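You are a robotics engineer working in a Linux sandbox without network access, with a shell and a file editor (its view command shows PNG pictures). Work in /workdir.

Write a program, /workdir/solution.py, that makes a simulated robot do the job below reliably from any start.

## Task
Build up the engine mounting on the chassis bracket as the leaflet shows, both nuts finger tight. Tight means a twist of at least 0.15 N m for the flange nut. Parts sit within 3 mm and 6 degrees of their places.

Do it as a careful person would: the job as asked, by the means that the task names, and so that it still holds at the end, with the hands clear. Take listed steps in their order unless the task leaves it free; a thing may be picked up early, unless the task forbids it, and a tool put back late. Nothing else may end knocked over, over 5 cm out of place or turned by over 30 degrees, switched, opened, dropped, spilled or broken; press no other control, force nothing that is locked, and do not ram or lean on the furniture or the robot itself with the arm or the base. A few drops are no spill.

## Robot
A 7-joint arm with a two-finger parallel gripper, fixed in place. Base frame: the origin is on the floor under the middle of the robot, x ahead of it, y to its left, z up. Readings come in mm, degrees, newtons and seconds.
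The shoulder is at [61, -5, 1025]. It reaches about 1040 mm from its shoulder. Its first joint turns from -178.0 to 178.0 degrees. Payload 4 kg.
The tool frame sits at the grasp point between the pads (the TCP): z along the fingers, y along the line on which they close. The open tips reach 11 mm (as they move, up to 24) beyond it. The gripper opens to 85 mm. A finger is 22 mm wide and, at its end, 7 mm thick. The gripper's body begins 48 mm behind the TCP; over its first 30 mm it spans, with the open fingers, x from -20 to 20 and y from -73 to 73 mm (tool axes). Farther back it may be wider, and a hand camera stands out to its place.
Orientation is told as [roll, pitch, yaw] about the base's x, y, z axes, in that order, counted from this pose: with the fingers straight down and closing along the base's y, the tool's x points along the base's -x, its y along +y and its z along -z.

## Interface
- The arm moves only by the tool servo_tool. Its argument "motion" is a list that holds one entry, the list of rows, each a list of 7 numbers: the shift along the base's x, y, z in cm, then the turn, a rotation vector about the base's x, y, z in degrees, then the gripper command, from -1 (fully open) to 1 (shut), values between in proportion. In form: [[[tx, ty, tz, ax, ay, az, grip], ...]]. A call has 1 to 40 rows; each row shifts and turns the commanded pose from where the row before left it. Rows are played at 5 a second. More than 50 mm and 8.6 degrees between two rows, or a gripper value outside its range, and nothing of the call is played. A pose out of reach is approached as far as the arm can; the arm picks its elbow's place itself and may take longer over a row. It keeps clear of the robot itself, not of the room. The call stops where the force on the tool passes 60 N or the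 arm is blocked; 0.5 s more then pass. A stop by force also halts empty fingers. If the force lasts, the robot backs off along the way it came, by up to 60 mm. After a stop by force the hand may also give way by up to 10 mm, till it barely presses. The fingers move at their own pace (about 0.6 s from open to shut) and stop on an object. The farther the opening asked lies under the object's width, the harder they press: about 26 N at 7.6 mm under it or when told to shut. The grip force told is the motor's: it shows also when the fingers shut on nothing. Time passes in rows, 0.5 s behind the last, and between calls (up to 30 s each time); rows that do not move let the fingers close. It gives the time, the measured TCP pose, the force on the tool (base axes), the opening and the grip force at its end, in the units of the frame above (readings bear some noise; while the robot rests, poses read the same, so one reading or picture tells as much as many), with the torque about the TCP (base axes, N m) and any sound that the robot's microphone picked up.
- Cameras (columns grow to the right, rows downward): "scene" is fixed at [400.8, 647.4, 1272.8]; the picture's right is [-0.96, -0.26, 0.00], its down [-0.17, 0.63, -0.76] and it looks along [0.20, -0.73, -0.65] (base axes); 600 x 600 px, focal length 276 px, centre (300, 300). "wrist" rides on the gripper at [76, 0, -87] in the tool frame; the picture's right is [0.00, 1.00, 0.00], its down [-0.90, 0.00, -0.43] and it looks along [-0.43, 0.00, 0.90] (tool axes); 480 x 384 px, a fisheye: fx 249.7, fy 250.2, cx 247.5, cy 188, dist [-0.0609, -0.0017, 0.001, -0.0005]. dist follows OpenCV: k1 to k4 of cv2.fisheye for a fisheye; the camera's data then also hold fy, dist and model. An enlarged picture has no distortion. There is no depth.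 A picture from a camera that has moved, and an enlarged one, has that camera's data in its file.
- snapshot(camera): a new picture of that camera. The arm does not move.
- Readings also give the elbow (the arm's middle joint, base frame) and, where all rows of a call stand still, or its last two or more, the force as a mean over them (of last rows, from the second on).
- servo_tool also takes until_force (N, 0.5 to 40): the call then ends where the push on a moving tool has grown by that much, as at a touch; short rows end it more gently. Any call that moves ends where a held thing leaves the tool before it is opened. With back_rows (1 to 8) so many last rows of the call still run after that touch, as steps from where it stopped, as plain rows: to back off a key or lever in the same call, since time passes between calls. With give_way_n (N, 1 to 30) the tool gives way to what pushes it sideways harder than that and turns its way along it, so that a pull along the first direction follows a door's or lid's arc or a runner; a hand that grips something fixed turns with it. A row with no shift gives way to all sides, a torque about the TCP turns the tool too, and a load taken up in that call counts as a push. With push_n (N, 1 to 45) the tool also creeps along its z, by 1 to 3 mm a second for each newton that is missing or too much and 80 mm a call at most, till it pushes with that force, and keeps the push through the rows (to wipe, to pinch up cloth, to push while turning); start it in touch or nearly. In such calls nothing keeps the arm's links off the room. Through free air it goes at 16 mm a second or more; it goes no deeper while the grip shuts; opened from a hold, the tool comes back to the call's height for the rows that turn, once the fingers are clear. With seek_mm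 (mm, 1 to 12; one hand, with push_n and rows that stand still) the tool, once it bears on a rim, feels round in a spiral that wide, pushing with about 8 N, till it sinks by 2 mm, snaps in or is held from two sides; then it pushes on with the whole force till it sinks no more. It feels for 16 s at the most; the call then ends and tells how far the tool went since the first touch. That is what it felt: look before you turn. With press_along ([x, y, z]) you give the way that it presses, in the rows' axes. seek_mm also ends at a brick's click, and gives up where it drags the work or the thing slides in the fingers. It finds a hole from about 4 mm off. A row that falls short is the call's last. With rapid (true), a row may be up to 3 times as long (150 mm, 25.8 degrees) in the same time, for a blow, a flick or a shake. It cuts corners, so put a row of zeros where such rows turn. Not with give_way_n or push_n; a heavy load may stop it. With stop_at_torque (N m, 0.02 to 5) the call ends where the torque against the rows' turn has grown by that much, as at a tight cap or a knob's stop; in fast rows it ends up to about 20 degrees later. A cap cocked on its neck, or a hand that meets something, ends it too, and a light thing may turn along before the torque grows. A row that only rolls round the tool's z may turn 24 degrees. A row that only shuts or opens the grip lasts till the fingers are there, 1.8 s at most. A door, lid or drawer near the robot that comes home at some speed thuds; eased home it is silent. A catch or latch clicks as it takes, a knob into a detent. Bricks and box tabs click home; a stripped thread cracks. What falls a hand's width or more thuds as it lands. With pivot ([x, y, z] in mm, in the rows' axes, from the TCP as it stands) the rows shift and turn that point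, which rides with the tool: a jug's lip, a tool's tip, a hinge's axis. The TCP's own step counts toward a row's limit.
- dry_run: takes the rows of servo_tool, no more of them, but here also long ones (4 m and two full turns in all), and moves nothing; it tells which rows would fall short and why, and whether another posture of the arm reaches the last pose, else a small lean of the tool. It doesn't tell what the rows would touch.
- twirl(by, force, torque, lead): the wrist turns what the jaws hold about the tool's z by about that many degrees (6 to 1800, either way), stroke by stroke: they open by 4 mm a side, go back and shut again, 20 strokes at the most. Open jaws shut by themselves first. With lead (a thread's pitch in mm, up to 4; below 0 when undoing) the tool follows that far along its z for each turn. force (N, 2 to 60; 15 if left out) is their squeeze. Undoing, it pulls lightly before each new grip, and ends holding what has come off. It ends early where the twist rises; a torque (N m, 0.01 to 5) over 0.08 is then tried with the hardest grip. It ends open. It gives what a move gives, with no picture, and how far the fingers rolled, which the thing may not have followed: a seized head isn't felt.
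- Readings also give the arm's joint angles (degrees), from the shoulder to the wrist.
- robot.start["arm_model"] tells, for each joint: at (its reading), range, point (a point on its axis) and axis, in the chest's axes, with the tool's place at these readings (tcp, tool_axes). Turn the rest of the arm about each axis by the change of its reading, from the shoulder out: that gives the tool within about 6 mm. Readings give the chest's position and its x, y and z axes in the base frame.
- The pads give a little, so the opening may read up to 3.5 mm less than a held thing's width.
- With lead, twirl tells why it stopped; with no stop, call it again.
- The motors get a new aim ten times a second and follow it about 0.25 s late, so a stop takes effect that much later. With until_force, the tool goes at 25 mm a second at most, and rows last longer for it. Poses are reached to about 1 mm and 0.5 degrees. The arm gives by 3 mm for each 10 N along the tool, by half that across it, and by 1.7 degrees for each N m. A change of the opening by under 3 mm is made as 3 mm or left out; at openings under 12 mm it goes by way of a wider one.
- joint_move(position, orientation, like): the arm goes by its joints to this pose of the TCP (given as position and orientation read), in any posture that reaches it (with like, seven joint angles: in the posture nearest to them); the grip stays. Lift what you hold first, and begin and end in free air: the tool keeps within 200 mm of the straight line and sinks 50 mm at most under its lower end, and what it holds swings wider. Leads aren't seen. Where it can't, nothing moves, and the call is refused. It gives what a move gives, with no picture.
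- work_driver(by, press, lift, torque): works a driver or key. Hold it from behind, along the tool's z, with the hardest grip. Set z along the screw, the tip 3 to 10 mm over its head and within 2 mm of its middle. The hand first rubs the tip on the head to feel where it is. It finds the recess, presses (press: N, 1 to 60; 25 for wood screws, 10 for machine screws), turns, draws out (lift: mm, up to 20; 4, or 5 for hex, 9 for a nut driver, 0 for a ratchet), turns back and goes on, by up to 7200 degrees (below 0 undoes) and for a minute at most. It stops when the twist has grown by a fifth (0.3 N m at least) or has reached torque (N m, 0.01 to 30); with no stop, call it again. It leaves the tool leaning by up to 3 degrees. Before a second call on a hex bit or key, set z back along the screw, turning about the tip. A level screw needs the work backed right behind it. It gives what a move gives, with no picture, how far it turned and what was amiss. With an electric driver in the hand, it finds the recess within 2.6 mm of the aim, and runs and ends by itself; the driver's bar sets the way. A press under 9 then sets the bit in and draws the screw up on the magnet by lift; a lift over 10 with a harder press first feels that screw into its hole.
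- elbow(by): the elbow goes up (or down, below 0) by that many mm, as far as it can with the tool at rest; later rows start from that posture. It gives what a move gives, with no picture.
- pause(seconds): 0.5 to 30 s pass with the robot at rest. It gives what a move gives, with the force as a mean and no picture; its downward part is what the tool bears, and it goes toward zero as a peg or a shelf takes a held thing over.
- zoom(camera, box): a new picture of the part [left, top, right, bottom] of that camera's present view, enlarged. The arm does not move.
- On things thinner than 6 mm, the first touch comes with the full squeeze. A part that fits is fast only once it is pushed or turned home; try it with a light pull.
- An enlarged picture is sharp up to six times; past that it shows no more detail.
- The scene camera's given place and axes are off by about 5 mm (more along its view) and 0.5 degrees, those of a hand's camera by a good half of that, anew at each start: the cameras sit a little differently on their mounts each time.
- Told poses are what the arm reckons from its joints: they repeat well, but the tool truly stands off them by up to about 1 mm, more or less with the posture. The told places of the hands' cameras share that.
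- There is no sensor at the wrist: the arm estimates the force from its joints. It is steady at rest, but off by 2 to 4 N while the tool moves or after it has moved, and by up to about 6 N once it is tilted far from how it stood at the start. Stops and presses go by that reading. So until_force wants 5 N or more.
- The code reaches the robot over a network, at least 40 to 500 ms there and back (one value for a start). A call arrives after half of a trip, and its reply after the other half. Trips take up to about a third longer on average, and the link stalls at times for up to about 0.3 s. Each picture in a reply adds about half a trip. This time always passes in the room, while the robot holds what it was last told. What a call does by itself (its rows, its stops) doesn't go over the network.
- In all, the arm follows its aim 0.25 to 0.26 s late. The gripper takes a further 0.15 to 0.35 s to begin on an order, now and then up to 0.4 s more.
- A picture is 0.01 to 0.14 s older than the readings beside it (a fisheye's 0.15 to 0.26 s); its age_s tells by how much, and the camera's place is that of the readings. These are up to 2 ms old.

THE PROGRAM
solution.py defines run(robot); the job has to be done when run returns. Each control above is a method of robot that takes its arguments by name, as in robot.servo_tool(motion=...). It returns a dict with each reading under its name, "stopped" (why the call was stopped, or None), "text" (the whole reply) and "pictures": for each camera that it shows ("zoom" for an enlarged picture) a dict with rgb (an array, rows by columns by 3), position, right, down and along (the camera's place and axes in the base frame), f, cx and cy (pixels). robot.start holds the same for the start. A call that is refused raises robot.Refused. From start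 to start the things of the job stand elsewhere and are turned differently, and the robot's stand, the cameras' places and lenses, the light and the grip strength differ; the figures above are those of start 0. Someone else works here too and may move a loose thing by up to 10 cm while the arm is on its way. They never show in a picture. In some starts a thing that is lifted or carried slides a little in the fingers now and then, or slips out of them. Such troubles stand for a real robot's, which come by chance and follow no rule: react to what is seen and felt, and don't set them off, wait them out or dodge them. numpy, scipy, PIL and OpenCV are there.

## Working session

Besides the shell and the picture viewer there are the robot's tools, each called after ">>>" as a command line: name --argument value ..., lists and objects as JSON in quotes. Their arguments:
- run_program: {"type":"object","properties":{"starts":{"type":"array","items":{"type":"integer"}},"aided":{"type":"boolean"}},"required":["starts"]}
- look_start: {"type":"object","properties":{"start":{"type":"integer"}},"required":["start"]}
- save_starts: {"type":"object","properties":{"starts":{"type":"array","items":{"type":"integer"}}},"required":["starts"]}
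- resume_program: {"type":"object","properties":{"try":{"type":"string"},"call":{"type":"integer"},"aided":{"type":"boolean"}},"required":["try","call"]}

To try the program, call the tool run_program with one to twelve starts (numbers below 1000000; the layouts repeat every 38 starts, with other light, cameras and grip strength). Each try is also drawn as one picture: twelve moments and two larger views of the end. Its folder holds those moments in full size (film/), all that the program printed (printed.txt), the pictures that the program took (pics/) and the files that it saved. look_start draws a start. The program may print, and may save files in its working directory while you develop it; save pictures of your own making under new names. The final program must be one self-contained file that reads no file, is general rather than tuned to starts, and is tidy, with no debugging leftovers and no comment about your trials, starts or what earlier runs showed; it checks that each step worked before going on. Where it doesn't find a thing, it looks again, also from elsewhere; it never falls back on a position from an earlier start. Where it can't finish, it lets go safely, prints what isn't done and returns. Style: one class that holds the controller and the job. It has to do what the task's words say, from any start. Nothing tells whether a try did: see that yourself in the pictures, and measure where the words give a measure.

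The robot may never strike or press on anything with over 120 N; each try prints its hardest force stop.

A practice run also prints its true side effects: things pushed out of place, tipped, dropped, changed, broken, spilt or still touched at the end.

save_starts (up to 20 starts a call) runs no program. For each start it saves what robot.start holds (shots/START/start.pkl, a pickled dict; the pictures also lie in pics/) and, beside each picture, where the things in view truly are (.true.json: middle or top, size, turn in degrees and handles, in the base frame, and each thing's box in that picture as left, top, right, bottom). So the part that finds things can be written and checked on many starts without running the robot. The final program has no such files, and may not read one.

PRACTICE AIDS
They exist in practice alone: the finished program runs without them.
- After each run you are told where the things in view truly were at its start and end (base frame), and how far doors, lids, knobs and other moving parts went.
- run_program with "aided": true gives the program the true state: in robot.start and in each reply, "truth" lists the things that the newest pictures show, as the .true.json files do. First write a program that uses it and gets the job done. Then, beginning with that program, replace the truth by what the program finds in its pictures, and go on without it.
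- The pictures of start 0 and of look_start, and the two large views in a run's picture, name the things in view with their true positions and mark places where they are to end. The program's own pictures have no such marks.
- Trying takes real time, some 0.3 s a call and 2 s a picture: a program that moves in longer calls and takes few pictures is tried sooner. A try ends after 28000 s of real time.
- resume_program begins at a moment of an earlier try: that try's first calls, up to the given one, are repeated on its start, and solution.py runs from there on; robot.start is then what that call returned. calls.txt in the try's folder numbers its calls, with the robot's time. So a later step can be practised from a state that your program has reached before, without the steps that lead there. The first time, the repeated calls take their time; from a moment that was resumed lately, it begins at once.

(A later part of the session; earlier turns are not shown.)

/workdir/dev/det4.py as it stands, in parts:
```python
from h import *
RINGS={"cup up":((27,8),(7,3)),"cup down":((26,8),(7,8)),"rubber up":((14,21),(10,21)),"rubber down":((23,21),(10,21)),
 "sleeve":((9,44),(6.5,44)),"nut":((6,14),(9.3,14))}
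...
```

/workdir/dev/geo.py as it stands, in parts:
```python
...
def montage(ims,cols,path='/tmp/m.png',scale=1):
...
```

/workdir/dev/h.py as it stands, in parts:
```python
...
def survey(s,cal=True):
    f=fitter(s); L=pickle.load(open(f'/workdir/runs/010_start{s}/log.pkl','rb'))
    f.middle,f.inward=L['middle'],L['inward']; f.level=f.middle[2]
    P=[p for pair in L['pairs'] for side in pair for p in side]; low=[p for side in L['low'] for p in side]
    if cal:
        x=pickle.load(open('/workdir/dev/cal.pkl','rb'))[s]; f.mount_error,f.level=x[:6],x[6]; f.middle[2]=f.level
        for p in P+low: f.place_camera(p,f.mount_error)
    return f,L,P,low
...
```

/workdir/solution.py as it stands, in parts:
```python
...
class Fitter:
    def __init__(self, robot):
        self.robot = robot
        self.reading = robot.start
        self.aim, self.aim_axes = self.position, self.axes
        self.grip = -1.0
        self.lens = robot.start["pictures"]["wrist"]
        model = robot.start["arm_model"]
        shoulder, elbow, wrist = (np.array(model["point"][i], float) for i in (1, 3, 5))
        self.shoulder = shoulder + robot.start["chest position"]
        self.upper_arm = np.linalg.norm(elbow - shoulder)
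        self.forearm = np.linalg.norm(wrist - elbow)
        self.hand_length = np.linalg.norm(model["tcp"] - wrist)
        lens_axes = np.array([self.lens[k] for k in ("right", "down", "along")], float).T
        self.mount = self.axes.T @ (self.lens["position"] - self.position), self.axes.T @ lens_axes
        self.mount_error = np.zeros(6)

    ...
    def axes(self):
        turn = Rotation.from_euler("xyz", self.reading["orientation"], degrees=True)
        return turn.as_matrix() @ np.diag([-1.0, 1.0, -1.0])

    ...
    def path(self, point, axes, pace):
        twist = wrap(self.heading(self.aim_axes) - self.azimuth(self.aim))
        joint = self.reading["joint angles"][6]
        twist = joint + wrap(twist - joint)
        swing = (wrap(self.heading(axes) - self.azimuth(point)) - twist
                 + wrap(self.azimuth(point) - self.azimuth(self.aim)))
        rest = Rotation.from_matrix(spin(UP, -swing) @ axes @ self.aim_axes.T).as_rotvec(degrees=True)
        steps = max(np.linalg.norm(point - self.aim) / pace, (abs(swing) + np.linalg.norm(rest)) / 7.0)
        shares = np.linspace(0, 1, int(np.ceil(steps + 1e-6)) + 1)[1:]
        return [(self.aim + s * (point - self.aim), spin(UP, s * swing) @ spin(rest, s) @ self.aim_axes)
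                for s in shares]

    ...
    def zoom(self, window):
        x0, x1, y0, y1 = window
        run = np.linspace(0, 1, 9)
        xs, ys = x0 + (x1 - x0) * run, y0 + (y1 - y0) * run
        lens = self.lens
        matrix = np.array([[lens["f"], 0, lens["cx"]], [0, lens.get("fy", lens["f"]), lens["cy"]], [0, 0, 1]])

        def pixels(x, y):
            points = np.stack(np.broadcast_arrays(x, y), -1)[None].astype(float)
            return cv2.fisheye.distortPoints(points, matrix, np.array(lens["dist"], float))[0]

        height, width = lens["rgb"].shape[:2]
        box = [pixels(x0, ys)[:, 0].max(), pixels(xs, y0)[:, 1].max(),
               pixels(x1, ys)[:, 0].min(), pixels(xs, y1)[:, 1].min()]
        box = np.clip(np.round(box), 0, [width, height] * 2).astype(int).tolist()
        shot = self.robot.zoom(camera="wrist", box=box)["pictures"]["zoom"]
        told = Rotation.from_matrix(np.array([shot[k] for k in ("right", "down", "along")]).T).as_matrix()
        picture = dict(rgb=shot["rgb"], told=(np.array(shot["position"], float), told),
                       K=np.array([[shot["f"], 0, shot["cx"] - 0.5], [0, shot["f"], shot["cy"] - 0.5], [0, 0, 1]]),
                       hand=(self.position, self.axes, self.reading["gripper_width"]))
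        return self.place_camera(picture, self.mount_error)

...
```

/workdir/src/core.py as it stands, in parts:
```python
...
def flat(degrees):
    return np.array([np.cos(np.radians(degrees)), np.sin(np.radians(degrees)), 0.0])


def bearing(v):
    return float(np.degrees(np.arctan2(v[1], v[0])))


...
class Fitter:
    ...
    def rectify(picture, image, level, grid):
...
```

View /tmp/m.png

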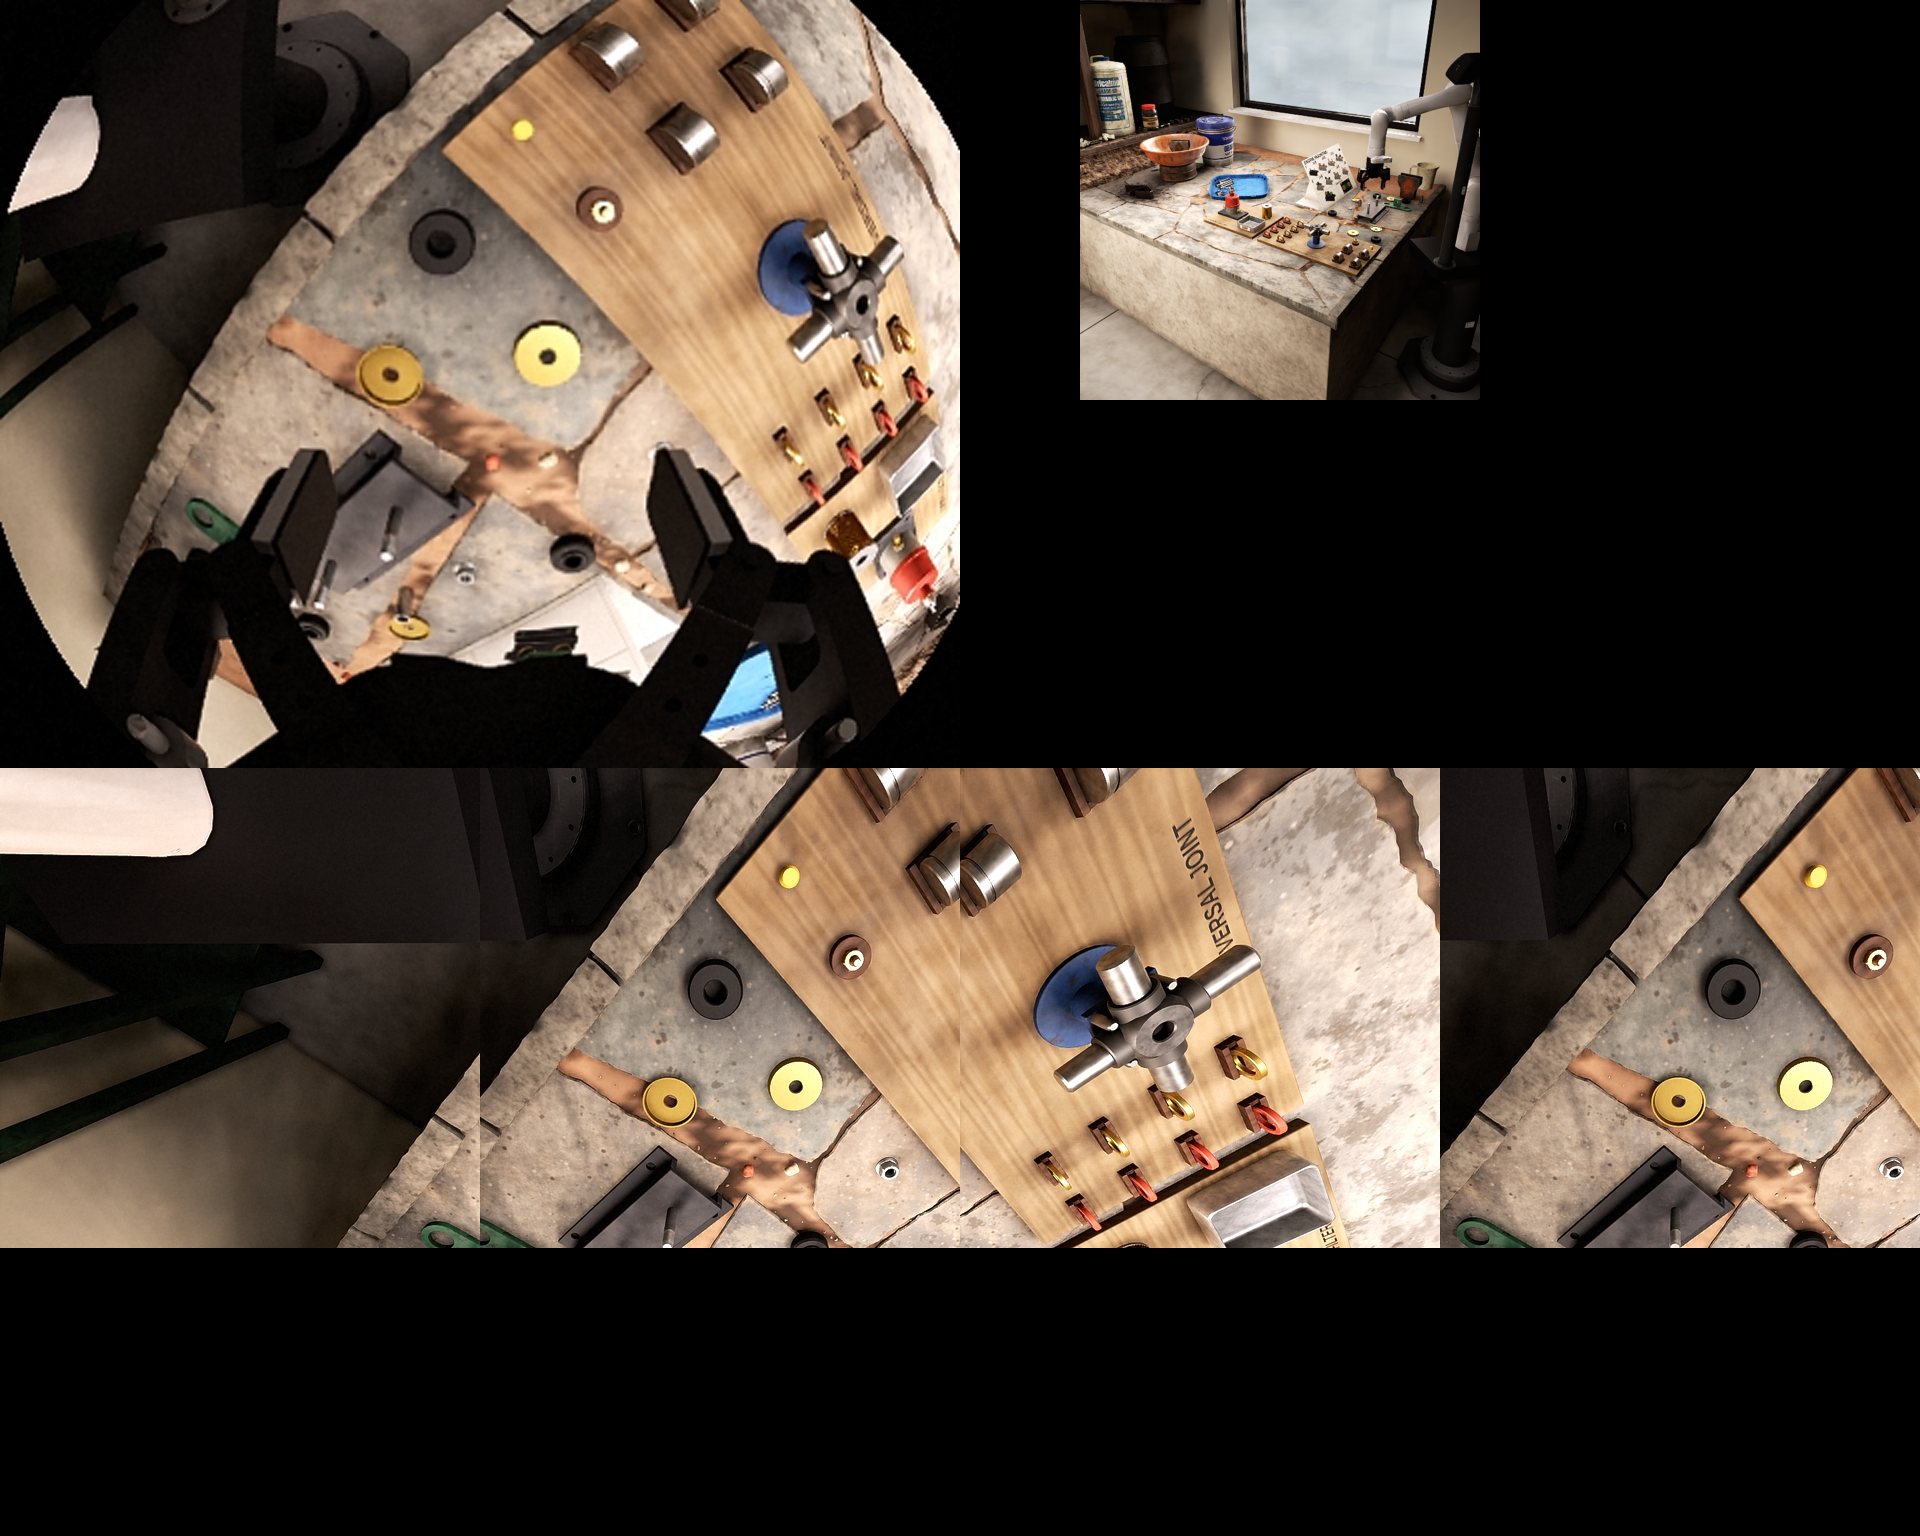

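```bash
cd /workdir && python -c "
from PIL import Image
im=Image.open('runs/010_start1/film.png'); print(im.size)
import glob
for f in sorted(glob.glob('runs/010_start1/film/*')): print(f,Image.open(f).size)
"
```

```text
(1280, 1000)
runs/010_start1/film/00_0s.png (640, 400)
runs/010_start1/film/01_5s.png (640, 400)
runs/010_start1/film/02_17s.png (640, 400)
runs/010_start1/film/03_28s.png (640, 400)
runs/010_start1/film/04_33s.png (640, 400)
runs/010_start1/film/05_39s.png (640, 400)
runs/010_start1/film/06_44s.png (640, 400)
runs/010_start1/film/07_51s.png (640, 400)
runs/010_start1/film/08_57s.png (640, 400)
runs/010_start1/film/09_70s.png (640, 400)
runs/010_start1/film/10_76s.png (640, 400)
runs/010_start1/film/11_76s.png (640, 400)
```

View /workdir/runs/010_start1/film.png

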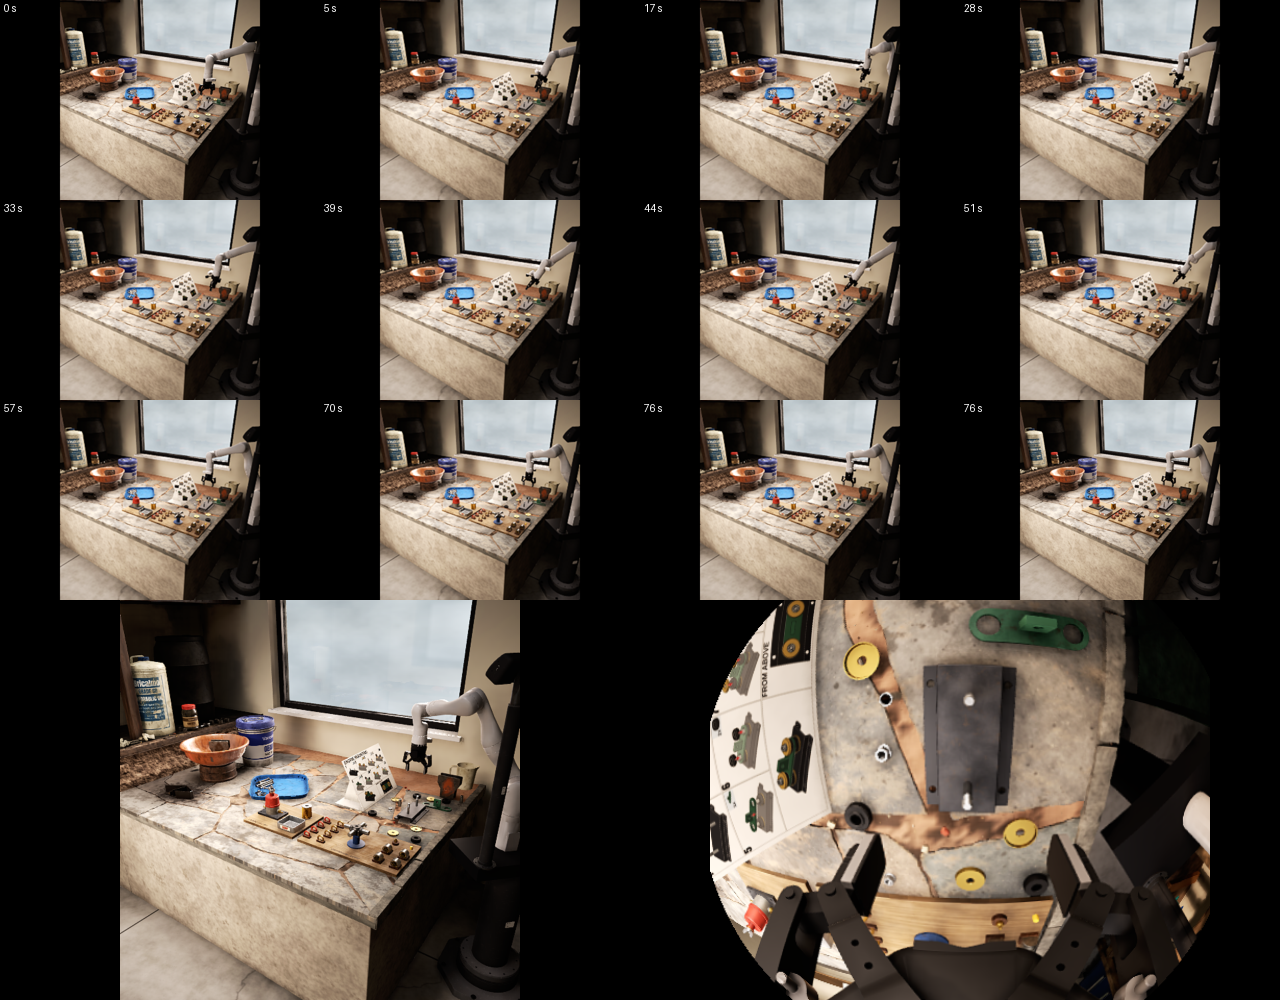

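```bash
cd /workdir && cat >> src/core.py <<'EOF'

    def relief(self, left, right):
        base = right[0]["eye"] - left[0]["eye"]
        eye, stride = left[0]["eye"], np.hypot(*base[:2])
        height, scale = eye[2] - self.level, 370 / (eye[2] - self.level)
        grid = self.grid(eye + 0.45 * height * flat(bearing(base) - 90), np.array([1.8, 1.0]) * height, scale,
                         bearing(base))
        sides = []
        for pictures in (left, right):
            image, mask = np.zeros(grid[2][::-1] + (3,), np.uint8), np.zeros(grid[2][::-1], np.uint8)
            for picture in pictures[::-1]:
                shades = np.clip((self.shades(picture) - 2.7) * 87, 0, 255).astype(np.uint8)
                tile, seen = self.rectify(picture, shades, self.level, grid)
                image[seen > 0], mask = tile[seen > 0], mask | seen
            sides.append((image, cv2.erode(mask, np.ones((9, 9), np.uint8))))
        matcher = cv2.StereoSGBM_create(-8, 80, 5, 400, 3200, 1, 31, 12, 120, 1, cv2.STEREO_SGBM_MODE_HH4)
        shift = matcher.compute(sides[0][0], sides[1][0]) / 16.0
        rows, columns = np.nonzero((shift > 0) & (sides[0][1] > 0))
        shift = shift[rows, columns]
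        both = sides[1][1][rows, np.maximum(columns - shift, 0).astype(int)] > 0
        feet = np.c_[np.c_[columns, rows, np.ones_like(rows)] @ grid[0].T, np.full(len(rows), self.level)]
        points = feet + (shift / (shift + stride * scale))[:, None] * (eye - feet)
        return points[both]
EOF
cat > dev/rel.py <<'EOF'
from h import *
ims=[]
for s in (0,2,3,6,12,15):
    f,L,P,low=survey(s); t=time.time()
    g=f.grid(f.middle,(560,330),0.5,f.inward+90); inv=np.linalg.inv(np.r_[g[0],[[0,0,1]]])
    H=np.zeros((5,)+g[2][::-1],np.float32)
    for k,pair in enumerate(L['pairs']):
        X=f.relief(*pair); c=np.round(np.c_[X[:,:2],np.ones(len(X))]@inv.T).astype(int); ok=(c[:,0]>=0)&(c[:,1]>=0)&(c[:,0]<g[2][0])&(c[:,1]<g[2][1])
        np.maximum.at(H[k],(c[ok,1],c[ok,0]),X[ok,2]-f.level)
    print(s,time.time()-t)
    for A in (H.max(0),np.sort(H,0)[-2],H[1]):
        ims.append(cv2.applyColorMap((np.sqrt(np.clip(A/200,0,1))*255).astype(np.uint8),cv2.COLORMAP_TURBO)[...,::-1])
montage(ims,3)
EOF
cd dev && python rel.py
```

```text
0 2.345187187194824
2 2.3053653240203857
3 2.3736376762390137
6 2.186363458633423
12 2.0667977333068848
15 2.293168544769287
```

View /tmp/m.png

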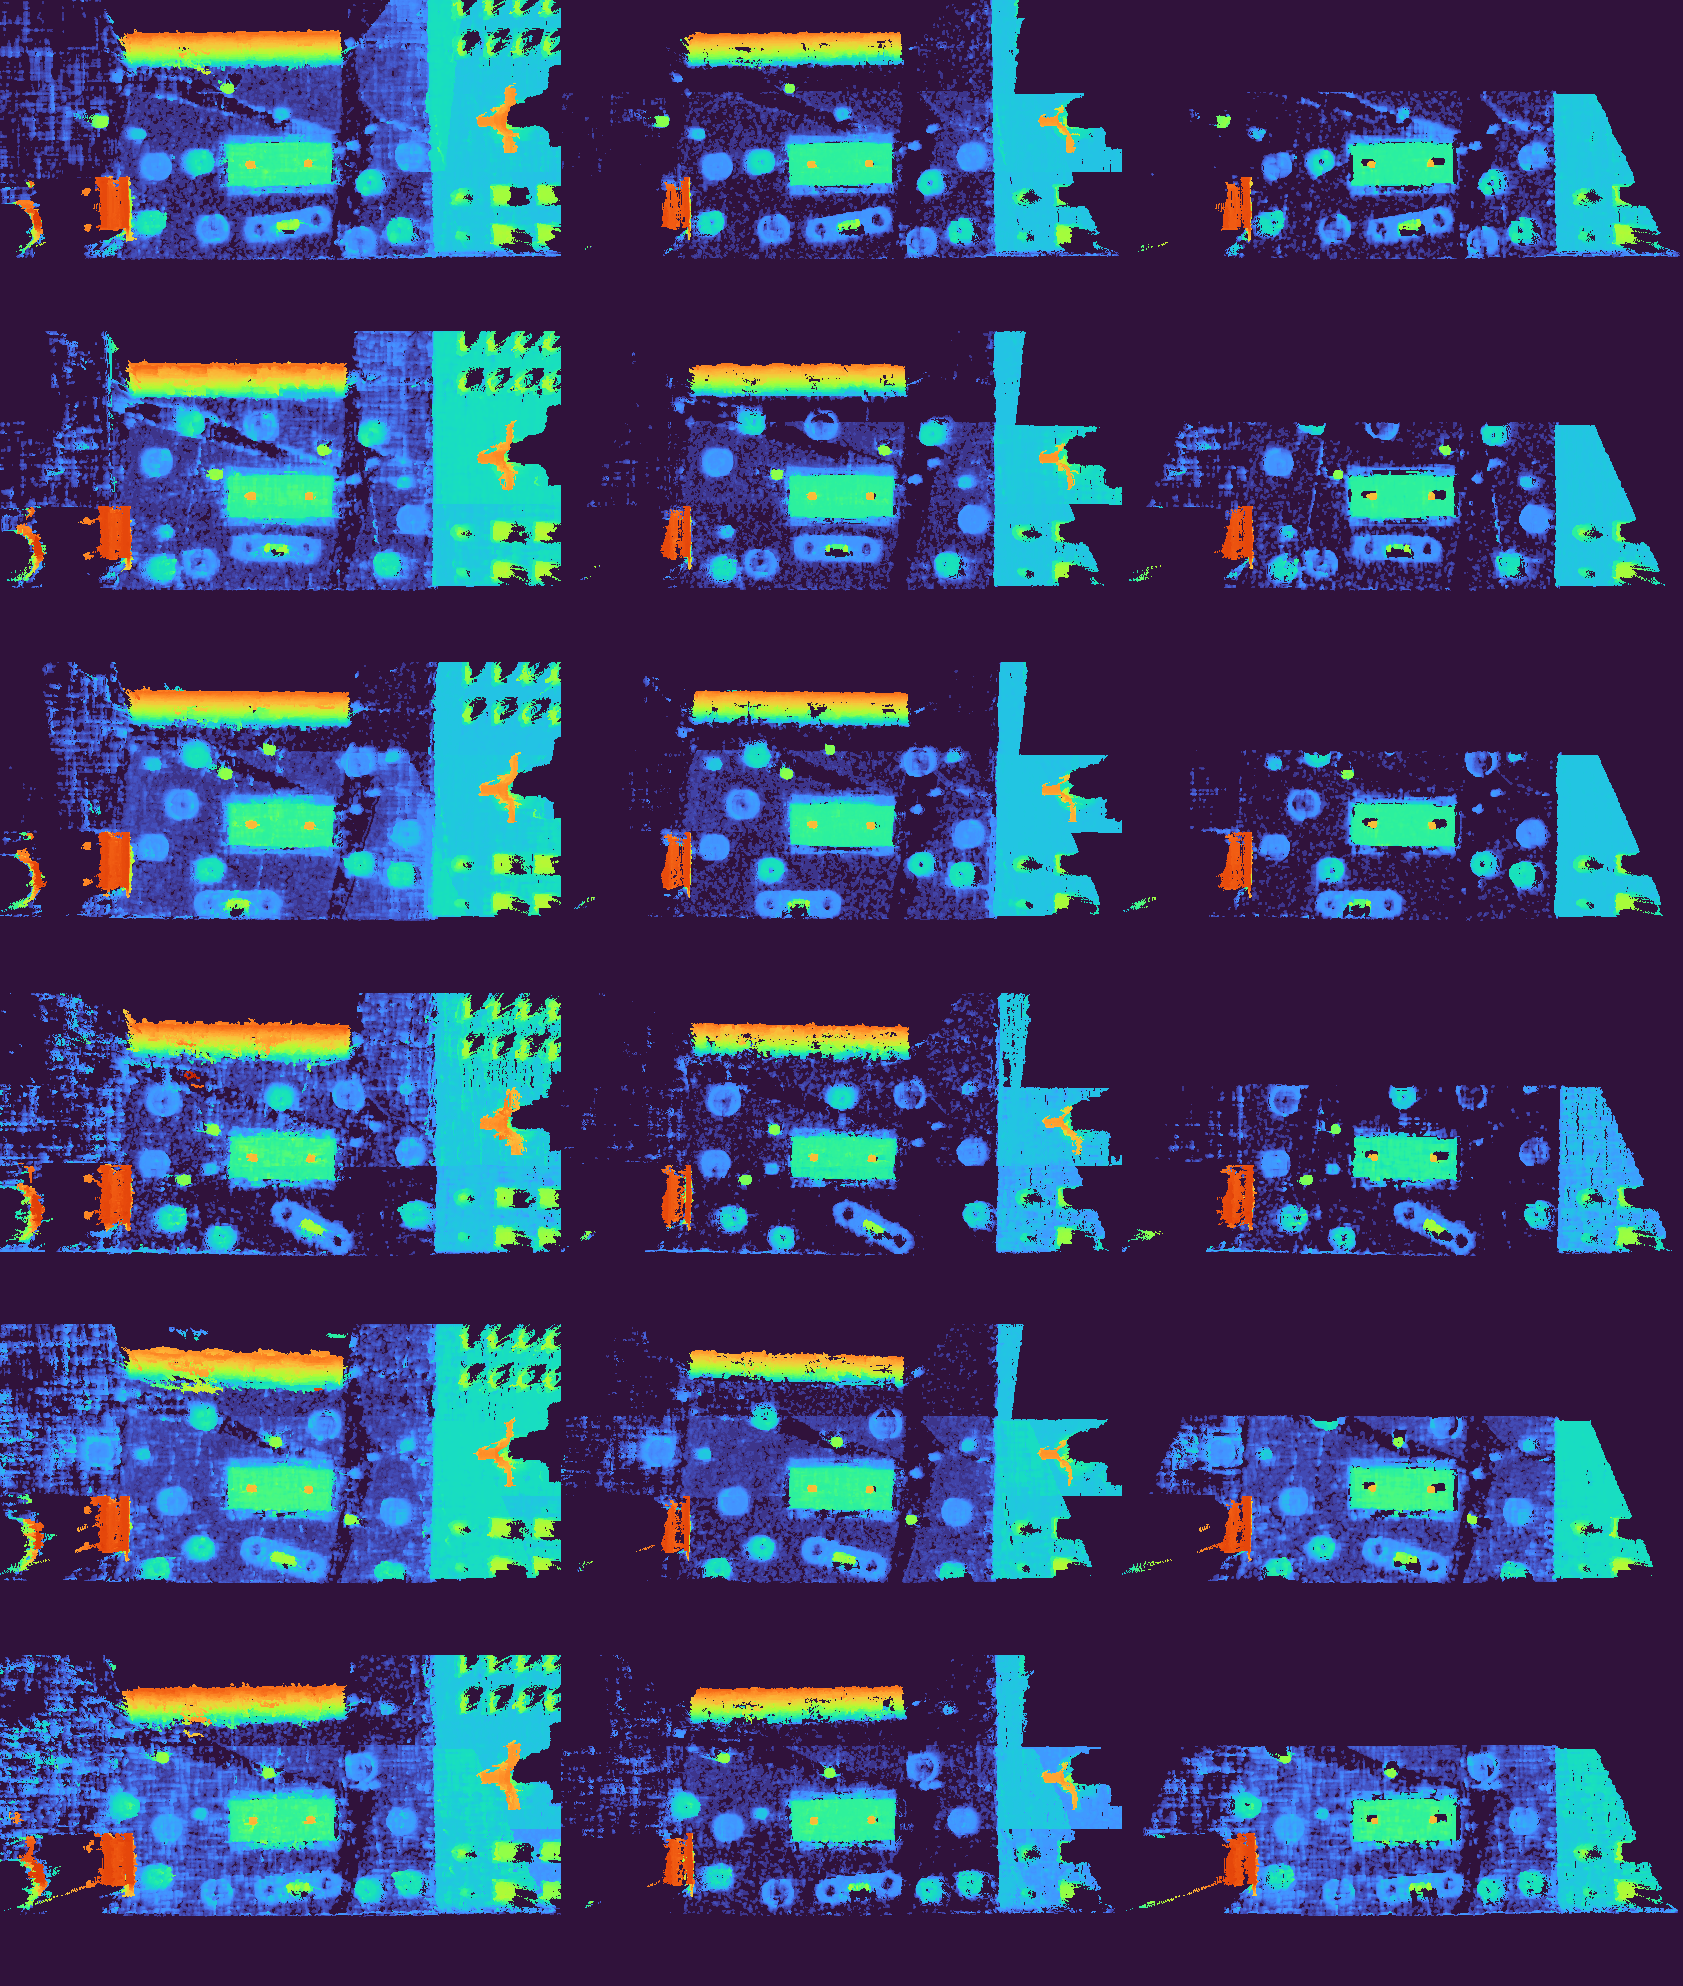

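```bash
cd /workdir && cat > src/core.py <<'EOF'
from dataclasses import dataclass
from itertools import combinations

import cv2
import numpy as np
from scipy.optimize import least_squares
from scipy.spatial.transform import Rotation

UP = np.array([0.0, 0.0, 1.0])
EYE = np.eye(3)
TILES = [(-0.53, 0.53, -0.92, 0.14), (-1.51, -0.45, -0.92, 0.14), (0.45, 1.51, -0.92, 0.14)]

CUP = [(7.4, 0), (26, 0), (28, 8), (26, 8), (25, 3), (7.4, 3), (6.5, 2), (6.5, 1)]
RUBBER = [(10.5, 0), (22, 0), (24, 3), (24, 15), (22, 18), (15, 18), (14.8, 20.5), (13.5, 22), (10.5, 22),
          (9.5, 20.7), (9.5, 1.3)]
PROFILES = {
    "cup up": CUP,
    "cup down": [(r, 8 - z) for r, z in CUP[::-1]],
    "rubber up": RUBBER,
    "rubber down": [(r, 22 - z) for r, z in RUBBER[::-1]],
    "sleeve": [(7.1, 0), (8.3, 0), (9, 0.7), (9, 43.3), (8.3, 44), (7.1, 44), (6.4, 43.3), (6.4, 0.7)],
    "nut": [(6.3, 0), (12.6, 0), (12.6, 1.3), (9.05, 3), (9.05, 14), (6.3, 14), (5.5, 12.5), (5.5, 1.5)],
    "stud": [(0, 0), (6, 0), (6, 58.1), (4.4, 60.3), (0, 60.3)],
}
FOOT_HOLE, FOOT_END, FOOT_PLATE, LUG = 15.6, 25.0, 8.0, np.array([19.0, 6.0, 52.0])
SPAN, DECK, STUD_TOP, PITCH = 116.0, 28.0, 88.3, 1.75


@dataclass
class Kind:
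    radius: float
    height: float
    width: float
    tips: float
    seat: float
    rings: tuple
    least: float
    favour: float = 0.0


KINDS = {
    "cup up": Kind(28, 8, 56, 2.2, 28, ((27, 8), (7, 3)), 0.72, 0.06),
    "sleeve": Kind(9, 44, 18, 24, 31, ((9, 44), (6.5, 44)), 0.5),
    "rubber up": Kind(24, 22, 48, 8, 31, ((14, 21), (10, 21)), 0.65, 0.15),
    "foot": Kind(25, 52, 12, 28, 49, ((15.6, 8),), 0.55),
    "rubber down": Kind(24, 22, 48, 9, 53, ((23, 21), (10, 21)), 0.65),
    "cup down": Kind(28, 8, 55, 1.8, 70, ((26, 8), (7, 8)), 0.75),
    "nut": Kind(12.6, 14, 18, 5, 78, ((6, 14), (9.3, 14)), 0.5),
}


@dataclass(eq=False)
class Part:
    kind: str
    place: np.ndarray
    axes: np.ndarray
    score: float = 0.0


class Stuck(Exception):
    pass


def spin(axis, degrees):
    return Rotation.from_rotvec(np.asarray(axis, float) * degrees, degrees=True).as_matrix()


def wrap(degrees):
    return (degrees + 180.0) % 360.0 - 180.0


def flat(degrees):
    return np.array([np.cos(np.radians(degrees)), np.sin(np.radians(degrees)), 0.0])


def bearing(v):
    return float(np.degrees(np.arctan2(v[1], v[0])))


def apart(a, b):
    return float(np.hypot(a[0] - b[0], a[1] - b[1]))


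def fingertip(width):
    return np.sqrt(57.15 ** 2 - (width / 2 - 5.34) ** 2) - 32.42


class Fitter:
    def __init__(self, robot):
        self.robot = robot
        self.reading = robot.start
        self.aim, self.aim_axes = self.position, self.axes
        self.opening = 85.0
        self.lens = robot.start["pictures"]["wrist"]
        model = robot.start["arm_model"]
        shoulder, elbow, wrist = (np.array(model["point"][i], float) for i in (1, 3, 5))
        self.shoulder = shoulder + robot.start["chest position"]
        self.arm_length = np.linalg.norm(elbow - shoulder) + np.linalg.norm(wrist - elbow)
        self.hand_length = np.linalg.norm(model["tcp"] - wrist)
        self.mount = self.axes.T @ (self.lens["position"] - self.position)
        self.mount_error = np.zeros(6)
        self.parts, self.held = [], None

    # ---- arm

    @property
    def position(self):
        return np.array(self.reading["position"], float)

    @property
    def axes(self):
        turn = Rotation.from_euler("xyz", self.reading["orientation"], degrees=True)
        return turn.as_matrix() @ np.diag([-1.0, 1.0, -1.0])

    @property
    def width(self):
        return self.reading["gripper_width"]

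    @staticmethod
    def hand_axes(heading, lean=0.0):
        return spin(UP, heading) @ spin([0, 1, 0], -lean) @ np.diag([1.0, -1.0, -1.0])

    @staticmethod
    def heading(axes):
        return bearing(axes[:, 1]) + 90.0

    def azimuth(self, point):
        return bearing(point[:2] - self.shoulder[:2])

    def reachable(self, point, axes):
        span = np.linalg.norm(point - self.hand_length * axes[:, 2] - self.shoulder)
        return 290.0 < span < self.arm_length - 25.0

    def path(self, point, axes, pace):
        joint = self.reading["joint angles"][6]
        twist = joint + wrap(self.heading(self.aim_axes) - self.azimuth(self.aim) - joint)
        swing = (wrap(self.heading(axes) - self.azimuth(point)) - twist
                 + wrap(self.azimuth(point) - self.azimuth(self.aim)))
        rest = Rotation.from_matrix(spin(UP, -swing) @ axes @ self.aim_axes.T).as_rotvec(degrees=True)
        steps = max(np.linalg.norm(point - self.aim) / pace, (abs(swing) + np.linalg.norm(rest)) / 7.5)
        shares = np.linspace(0, 1, int(np.ceil(steps + 1e-6)) + 1)[1:]
        return [(self.aim + s * (point - self.aim), spin(UP, s * swing) @ spin(rest, s) @ self.aim_axes)
                for s in shares]

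    def move(self, point, axes=None, pace=30.0, rest=3, **options):
        poses = self.path(np.array(point, float), self.aim_axes if axes is None else axes, pace)
        poses += poses[-1:] * rest
        for first in range(0, len(poses), 40):
            rows = []
            for there, turned in poses[first:first + 40]:
                turn = Rotation.from_matrix(turned @ self.aim_axes.T).as_rotvec(degrees=True)
                rows.append([float(v) for v in (*(there - self.aim) / 10, *turn, 1 - self.opening / 42.5)])
                self.aim, self.aim_axes = there, turned
            self.reading = self.robot.servo_tool(motion=[rows], **options)
            if self.reading["stopped"] or np.linalg.norm(self.position - self.aim) > 8:
                self.aim, self.aim_axes = self.position, self.axes
                return False
        return True

    def settle(self, point, axes=None):
        self.move(point, axes, pace=12)
        for _ in range(3):
            miss = point - self.position
            if not 0.35 < np.linalg.norm(miss[:2]) < 3:
                break
            self.move(self.aim + 0.8 * miss)

    def jaws(self, opening):
        self.opening = float(np.clip(opening, 0, 85))
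        self.move(self.aim, rest=3)

    def travel(self, point, axes):
        floor = max(self.aim[2], point[2])
        poses = self.path(point, axes, 15)
        body = self.hand_points(self.width)
        if self.held:
            body = np.r_[body, self.held.place + self.part_points(self.held.kind) @ self.held.axes.T]
        swept = np.concatenate([np.r_[there[:2], 0] + body @ turned.T for there, turned in poses])
        ends = [self.room(np.r_[there[:2], floor] + body @ turned.T) for there, turned in (poses[0], poses[-1])]
        height = max(floor, np.max(self.relief_at(swept, 18) - swept[:, 2]) + self.level + 12)
        if height > self.aim[2] + 3:
            self.move(np.r_[self.aim[:2], height], rest=1)
        arrived = self.move(np.r_[point[:2], height], axes, pace=40, rest=1 if height > point[2] + 1 else 3)
        if arrived and height > point[2] + 1:
            arrived = self.move(point, pace=25)
        return arrived

    # ---- camera

    def zoom(self, window):
        x0, x1, y0, y1 = window
        run = np.linspace(0, 1, 9)
        xs, ys = x0 + (x1 - x0) * run, y0 + (y1 - y0) * run
        lens = self.lens
        matrix = np.array([[lens["f"], 0, lens["cx"]], [0, lens.get("fy", lens["f"]), lens["cy"]], [0, 0, 1]])

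        def pixels(x, y):
            points = np.stack(np.broadcast_arrays(x, y), -1)[None].astype(float)
            return cv2.fisheye.distortPoints(points, matrix, np.array(lens["dist"], float))[0]

        height, width = lens["rgb"].shape[:2]
        box = [pixels(x0, ys)[:, 0].max(), pixels(xs, y0)[:, 1].max(),
               pixels(x1, ys)[:, 0].min(), pixels(xs, y1)[:, 1].min()]
        box = np.clip(np.round(box), 0, [width, height] * 2).astype(int).tolist()
        shot = self.robot.zoom(camera="wrist", box=box)["pictures"]["zoom"]
        told = Rotation.from_matrix(np.array([shot[k] for k in ("right", "down", "along")]).T).as_matrix()
        picture = dict(rgb=shot["rgb"], told=(np.array(shot["position"], float), told),
                       K=np.array([[shot["f"], 0, shot["cx"] - 0.5], [0, shot["f"], shot["cy"] - 0.5], [0, 0, 1]]),
                       hand=(self.position, self.axes, self.width))
        return self.place_camera(picture)

    def place_camera(self, picture):
        place, axes = picture["told"]
        picture["eye"] = place + axes @ self.mount_error[:3]
        picture["axes"] = axes @ spin(self.mount_error[3:], 1.0)
        return picture

    def close_up(self, point, radius):
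        start = Rotation.from_euler("xyz", self.robot.start["orientation"], degrees=True).as_matrix()
        lens = np.array([self.lens[k] for k in ("right", "down", "along")]) @ start @ np.diag([-1.0, 1.0, -1.0])
        x, y, depth = lens @ ((point - self.position) @ self.axes - self.mount)
        half = max(radius / depth * np.hypot(1, np.hypot(x, y) / depth), 0.17)
        x, y = np.clip(x / depth, half - 1.3, 1.3 - half), np.clip(y / depth, half - 0.92, 0.95 - half)
        return self.zoom((x - half, x + half, y - half, y + half))

    def sweep(self, eye, heading, lean, go):
        axes = self.hand_axes(heading, lean)
        go(eye - axes @ self.mount, axes)
        return [self.zoom(window) for window in TILES]

    def stereo(self, spot, height, go, slant=0.0):
        for slant in np.arange(slant, 41, 4.0):
            heading = self.azimuth(spot)
            eye = spot + height * (UP - np.tan(np.radians(slant)) * flat(heading))
            axes = self.hand_axes(heading, slant + 8)
            if self.reachable(eye - axes @ self.mount, axes) or apart(eye, self.shoulder) < 500:
                break
        return [self.sweep(eye + side * 22 * flat(heading + 90), heading, slant + 8, go) for side in (1, -1)]

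    # ---- edges

    @staticmethod
    def grid(middle, half, scale, angle=0.0):
        half = np.broadcast_to(half, 2)
        steps = spin(UP, angle)[:2, :2]
        return np.c_[steps / scale, middle[:2] - steps @ half], scale, tuple(int(2 * h * scale) + 1 for h in half)

    @staticmethod
    def rectify(picture, image, level, grid):
        plane = np.r_[grid[0], [[0, 0, level]]]
        plane[:, 2] -= picture["eye"]
        warp, size = picture["K"] @ picture["axes"].T @ plane, grid[2]
        inside = np.zeros(image.shape[:2], np.uint8)
        inside[3:-3, 3:-3] = 1
        seen = cv2.warpPerspective(inside, warp, size, flags=cv2.WARP_INVERSE_MAP | cv2.INTER_NEAREST)
        seen &= warp[2, 0] * np.arange(size[0]) + warp[2, 1] * np.arange(size[1])[:, None] + warp[2, 2] > 0
        return cv2.warpPerspective(image, warp, size, flags=cv2.WARP_INVERSE_MAP | cv2.INTER_LINEAR,
                                   borderMode=cv2.BORDER_REPLICATE), seen

    @staticmethod
    def shades(picture):
        return cv2.GaussianBlur(np.log(picture["rgb"].astype(np.float32) + 15), (0, 0), 0.7)

    @staticmethod
    def edges(image, floor, power=1.0):
        gx, gy = (cv2.Scharr(image, cv2.CV_32F, i, 1 - i, scale=1 / 32) for i in (1, 0))
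        xx, yy, xy = (cv2.transform(product, np.full((1, 3), 1 / 3)) for product in (gx * gx, gy * gy, gx * gy))
        return np.dstack([xx - yy, 2 * xy]) / ((xx + yy + floor ** 2) ** power)[..., None]

    def edge_field(self, pictures, level, grid):
        total = np.zeros(grid[2][::-1] + (2,), np.float32)
        count = np.zeros(grid[2][::-1], np.float32)
        for picture in pictures:
            image, seen = self.rectify(picture, self.shades(picture), level, grid)
            x, y, w, h = cv2.boundingRect(seen)
            if min(w, h) >= 3:
                part = np.s_[y:y + h, x:x + w]
                total[part] += self.edges(image[part], 0.04) * seen[part][..., None]
                count[part] += seen[part]
        return total / np.maximum(count, 2)[..., None]

    @staticmethod
    def correlate(field, weights, normals):
        weights = weights / weights.sum()
        return sum(cv2.filter2D(field[..., i], -1, (weights * part(2 * normals)).astype(np.float32),
                                borderType=cv2.BORDER_CONSTANT) for i, part in enumerate((np.cos, np.sin)))

    def ring_score(self, field, radius):
        n = int(radius) + 2
        y, x = np.mgrid[-n:n + 1, -n:n + 1]
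        return self.correlate(field, np.maximum(0, 1 - abs(np.hypot(x, y) - radius)), np.arctan2(y, x))

    def box_score(self, field, half, angle, scale, end_weight):
        n = int(np.hypot(*half) * scale) + 2
        y, x = np.mgrid[-n:n + 1, -n:n + 1]
        c, s, _ = flat(angle)
        along, across = abs(c * x + s * y) - half[0] * scale, abs(c * y - s * x) - half[1] * scale
        ends = along > across
        weights = np.maximum(0, 1 - abs(np.maximum(along, across))) * np.where(ends, end_weight, 1)
        return self.correlate(field, weights, np.radians(angle + np.where(ends, 0, 90)))

    @staticmethod
    def peaks(score, grid, least, gap, most):
        score, found = score.copy(), []
        while len(found) < most:
            _, best, _, cell = cv2.minMaxLoc(score)
            if best < least:
                break
            found.append((best, grid[0] @ np.r_[cell, 1]))
            cv2.circle(score, cell, int(gap * grid[1]), -1.0, -1)
        return found

    # ---- calibration

    @staticmethod
    def matched_rays(pictures):
        owners, rays, looks = [], [], []
        for number, picture in enumerate(pictures):
            grey = cv2.cvtColor(picture["rgb"], cv2.COLOR_RGB2GRAY)
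            keys, found = cv2.SIFT_create(900, contrastThreshold=0.01).detectAndCompute(grey, None)
            if keys:
                pixels = np.array([(key.pt[0] - 0.25, key.pt[1] - 0.25, 1.0) for key in keys])
                owners += [number] * len(keys)
                rays.append(pixels @ np.linalg.inv(picture["K"]).T)
                looks.append(found)
        owners, rays, looks = np.array(owners), np.concatenate(rays), np.concatenate(looks)
        groups = cv2.FlannBasedMatcher().knnMatch(looks, looks, 6)
        pairs = np.array([(m.queryIdx, m.trainIdx) for group in groups for m in group[:-1]
                          if m.distance < 0.85 * group[-1].distance]).T
        eyes, axes = (np.array([p["told"][i] for p in pictures])[owners[pairs]] for i in (0, 1))
        moved = np.linalg.norm(eyes[0] - eyes[1], axis=1) > 20
        return eyes[:, moved], axes[:, moved], rays[pairs][:, moved]

    @staticmethod
    def parallax(matches, error, level):
        eyes, axes, rays = matches
        eyes = eyes + axes @ error[:3]
        rays = np.einsum("...ij,...j->...i", axes, rays @ spin(error[3:], 1.0).T)
        spots = eyes[..., :2] + rays[..., :2] * (level - eyes[..., 2:]) / rays[..., 2:]
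        return spots[0] - spots[1]

    def rough_level(self, pictures):
        matches = self.matched_rays(pictures)
        levels = pictures[0]["eye"][2] - np.arange(200, 700, 2.0)
        votes = [np.sum(np.linalg.norm(self.parallax(matches, self.mount_error, level), axis=1) < 0.8)
                 for level in levels]
        return levels[np.argmax(votes)] if max(votes) > 60 else None

    def calibrate(self, pictures):
        matches, guess = self.matched_rays(pictures), np.r_[self.mount_error, self.level]
        for limit, scale in ((15.0, 2.0), (4.0, 0.5), (1.5, 0.4)):
            close = np.linalg.norm(self.parallax(matches, guess[:6], guess[6]), axis=1) < limit
            chosen = [entry[:, close] for entry in matches]
            guess = least_squares(lambda x: self.parallax(chosen, x[:6], x[6]).ravel(), guess,
                                  loss="cauchy", f_scale=scale).x
        self.mount_error, self.level = guess[:6], guess[6]
        for picture in pictures:
            self.place_camera(picture)

    # ---- models

    @staticmethod
    def circle(radius, height, x=0.0):
        turn = np.linspace(0, 2 * np.pi, int(16 + 2 * radius), endpoint=False)
        c, s = np.cos(turn), np.sin(turn)
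        return np.c_[x + radius * c, radius * s, height + 0 * c, -s, c, 0 * c]

    @staticmethod
    def line(start, end):
        run = np.subtract(end, start)
        points = np.linspace(start, end, int(np.linalg.norm(run) / 1.5) + 3)[1:-1]
        return np.c_[points, np.tile(run / np.linalg.norm(run), (len(points), 1))]

    @staticmethod
    def solid(kind, points):
        x, y, z = np.moveaxis(points, -1, 0)
        if kind == "foot":
            off = abs(x) - SPAN / 2
            plate = (np.hypot(np.maximum(off, 0), y) < FOOT_END) & (np.hypot(off, y) > FOOT_HOLE) & (z < FOOT_PLATE)
            return (plate | (abs(points) < LUG).all(-1)) & (z > 0)
        section = np.zeros((640, 320), np.uint8)
        cv2.fillPoly(section, [np.round(10 * np.array(PROFILES[kind]) + (0, 10)).astype(np.int32)], 1)
        section = cv2.erode(section, np.ones((5, 5), np.uint8))
        return section[np.clip(10 * z + 10, 0, 639).astype(int), np.clip(10 * np.hypot(x, y), 0, 319).astype(int)] > 0

    def creases(self, kind, eye):
        if kind == "foot":
            found = []
            for side in (-1, 1):
                rim = self.circle(FOOT_END, FOOT_PLATE, side * SPAN / 2)
                found += [self.circle(FOOT_HOLE, z, side * SPAN / 2) for z in (0, FOOT_PLATE)]
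                found += [rim[abs(rim[:, 0]) > SPAN / 2],
                          self.line(*[(x, side * FOOT_END, FOOT_PLATE) for x in (-SPAN / 2, SPAN / 2)])[::2],
                          self.line(LUG * (-1, side, 1), LUG * (1, side, 1)),
                          self.line(LUG * (side, -1, 1), LUG * (side, 1, 1))]
            return np.concatenate(found)
        profile = PROFILES[kind]
        found = [self.circle(r, z) for r, z in profile if r > 0]
        if kind == "nut":
            del found[3]
            for turn in range(0, 360, 60):
                a, b = 10.4 * flat(turn), 10.4 * flat(turn + 60)
                found += [self.line(a + z * UP, b + z * UP) for z in (3, 13.5)] + [self.line(a + 3 * UP, a + 13 * UP)]
            return np.concatenate(found)
        for (r0, z0), (r1, z1) in zip(profile, profile[1:]):
            if z1 - z0 > 11 and np.hypot(*eye[:2]) > 2 * r0:
                for side in (-1, 1):
                    out = flat(bearing(eye) + side * np.degrees(np.arccos(r0 / np.hypot(*eye[:2]))))
                    found.append(self.line(r0 * out + z0 * UP, r1 * out + z1 * UP))
        return np.concatenate(found)

    def part_points(self, kind):
        return self.creases(kind, UP)[::3, :3]

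    @staticmethod
    def behind_fingers(picture, points):
        place, axes, width = picture["hand"]
        eye, points = (picture["eye"] - place) @ axes, (points - place) @ axes
        hidden = np.zeros(len(points), bool)
        for x in (12.0, 0.0, -12.0):
            share = (eye[0] - x) / np.maximum(eye[0] - points[:, 0], 1e-3)
            _, y, z = (eye + share[:, None] * (points - eye)).T
            hidden |= (share < 1) & (z < fingertip(width) + 1) & ((abs(y) > width / 2 - 1) | (z < -46))
        return hidden

    @staticmethod
    def project(picture, points):
        seen = (points - picture["eye"]) @ picture["axes"] @ picture["K"].T
        return seen[..., :2] / np.maximum(seen[..., 2:], 1e-3)

    def visible_creases(self, kind, place, axes, picture):
        eye = (picture["eye"] - place) @ axes
        creases = self.creases(kind, eye)
        sight = eye - creases[:, :3]
        sight /= np.linalg.norm(sight, axis=1, keepdims=True)
        hidden = self.solid(kind, creases[:, None, :3] + np.geomspace(0.5, 70, 30)[:, None] * sight[:, None]).any(1)
        points = place + creases[:, :3] @ axes.T
        pixels = self.project(picture, points)
        inside = ((pixels > 3) & (pixels < np.array(picture["rgb"].shape[1::-1]) - 4)).all(1)
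        keep = inside & ~hidden & ~self.behind_fingers(picture, points)
        dx, dy = (self.project(picture, points + creases[:, 3:] @ axes.T * 0.1) - pixels).T
        normals = 2 * np.arctan2(dx, -dy)[keep]
        return creases[keep, :3], np.c_[np.cos(normals), np.sin(normals)]

    def fit(self, part, pictures, shifts, turns=()):
        ways = np.array([(*way, 0, 0, 0) for way in shifts] + [(0, 0, 0, *way) for way in turns])
        random = np.random.default_rng(0)
        mean, spread = np.zeros(len(ways)), np.eye(len(ways))
        pivot = KINDS[part.kind].height * UP if part.kind in KINDS else (STUD_TOP - DECK) * UP

        def poses(amounts):
            steps = amounts @ ways
            axes = Rotation.from_rotvec(steps[..., 3:], degrees=True).as_matrix() @ part.axes
            return part.place + steps[..., :3] + (part.axes - axes) @ pivot, axes

        def scores(amounts, views):
            places, axes = poses(amounts)
            total = np.zeros(len(amounts))
            for picture, field, points, normals in views:
                pixels = self.project(picture, places[:, None] + points @ axes.transpose(0, 2, 1))
                total += (cv2.remap(field, pixels.astype(np.float32), None, cv2.INTER_LINEAR) * normals).sum((1, 2))
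            return total / max(sum(len(view[2]) for view in views), 40)

        def viewed(blur, power):
            views = []
            for picture in pictures:
                points, normals = self.visible_creases(part.kind, *poses(mean), picture)
                if len(points) > 10:
                    detail = picture["K"][0, 0] / np.linalg.norm(part.place - picture["eye"])
                    image = cv2.GaussianBlur(self.shades(picture), (0, 0), 0.12 * detail)
                    field = self.edges(image, 0.028 / np.sqrt(detail), power)
                    views.append((picture, cv2.GaussianBlur(field, (0, 0), blur * detail), points, normals))
            return views

        for blur, power, draws in ((0.6, 1.0, 150 * len(ways)), (0.1, 0.75, 40 * len(ways))):
            views = viewed(blur, power)
            for _ in range(7):
                amounts = random.multivariate_normal(mean, spread, draws)
                best = amounts[np.argsort(-scores(amounts, views))[:draws // 10]]
                mean, spread = best.mean(0), 1.5 * np.cov(best.T) + 1e-6 * np.eye(len(ways))
            mean, spread = best[0], spread + 0.005 * np.eye(len(ways))
        return Part(part.kind, *poses(mean), float(scores(mean[None], viewed(0.1, 1.0))[0]))

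    def fit_standing(self, part, pictures, doubt):
        turns = {"nut": [20 * UP], "foot": [doubt * UP]}.get(part.kind, ())
        return self.fit(part, pictures, doubt * EYE[:2], turns)

    # ---- obstacles

    def stereo_points(self, left, right):
        eye, base = left[0]["eye"], right[0]["eye"] - left[0]["eye"]
        height = eye[2] - self.level
        scale = 370 / height
        grid = self.grid(eye + 0.35 * height * flat(bearing(base) + 90), np.array([1.6, 0.95]) * height, scale,
                         bearing(base))
        sides = []
        for pictures in (left, right):
            image, mask = np.zeros(grid[2][::-1] + (3,), np.uint8), np.zeros(grid[2][::-1], np.uint8)
            for picture in pictures[::-1]:
                shades = np.clip((self.shades(picture) - 2.7) * 87, 0, 255).astype(np.uint8)
                tile, seen = self.rectify(picture, shades, self.level, grid)
                image[seen > 0], mask = tile[seen > 0], mask | seen
            sides.append((image, cv2.erode(mask, np.ones((9, 9), np.uint8))))
        matcher = cv2.StereoSGBM_create(-8, 80, 5, 400, 3200, 1, 31, 12, 120, 1, cv2.STEREO_SGBM_MODE_HH4)
        shift = matcher.compute(sides[0][0], sides[1][0]) / 16.0
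        rows, columns = np.nonzero((shift > -4) & (sides[0][1] > 0))
        shift = shift[rows, columns]
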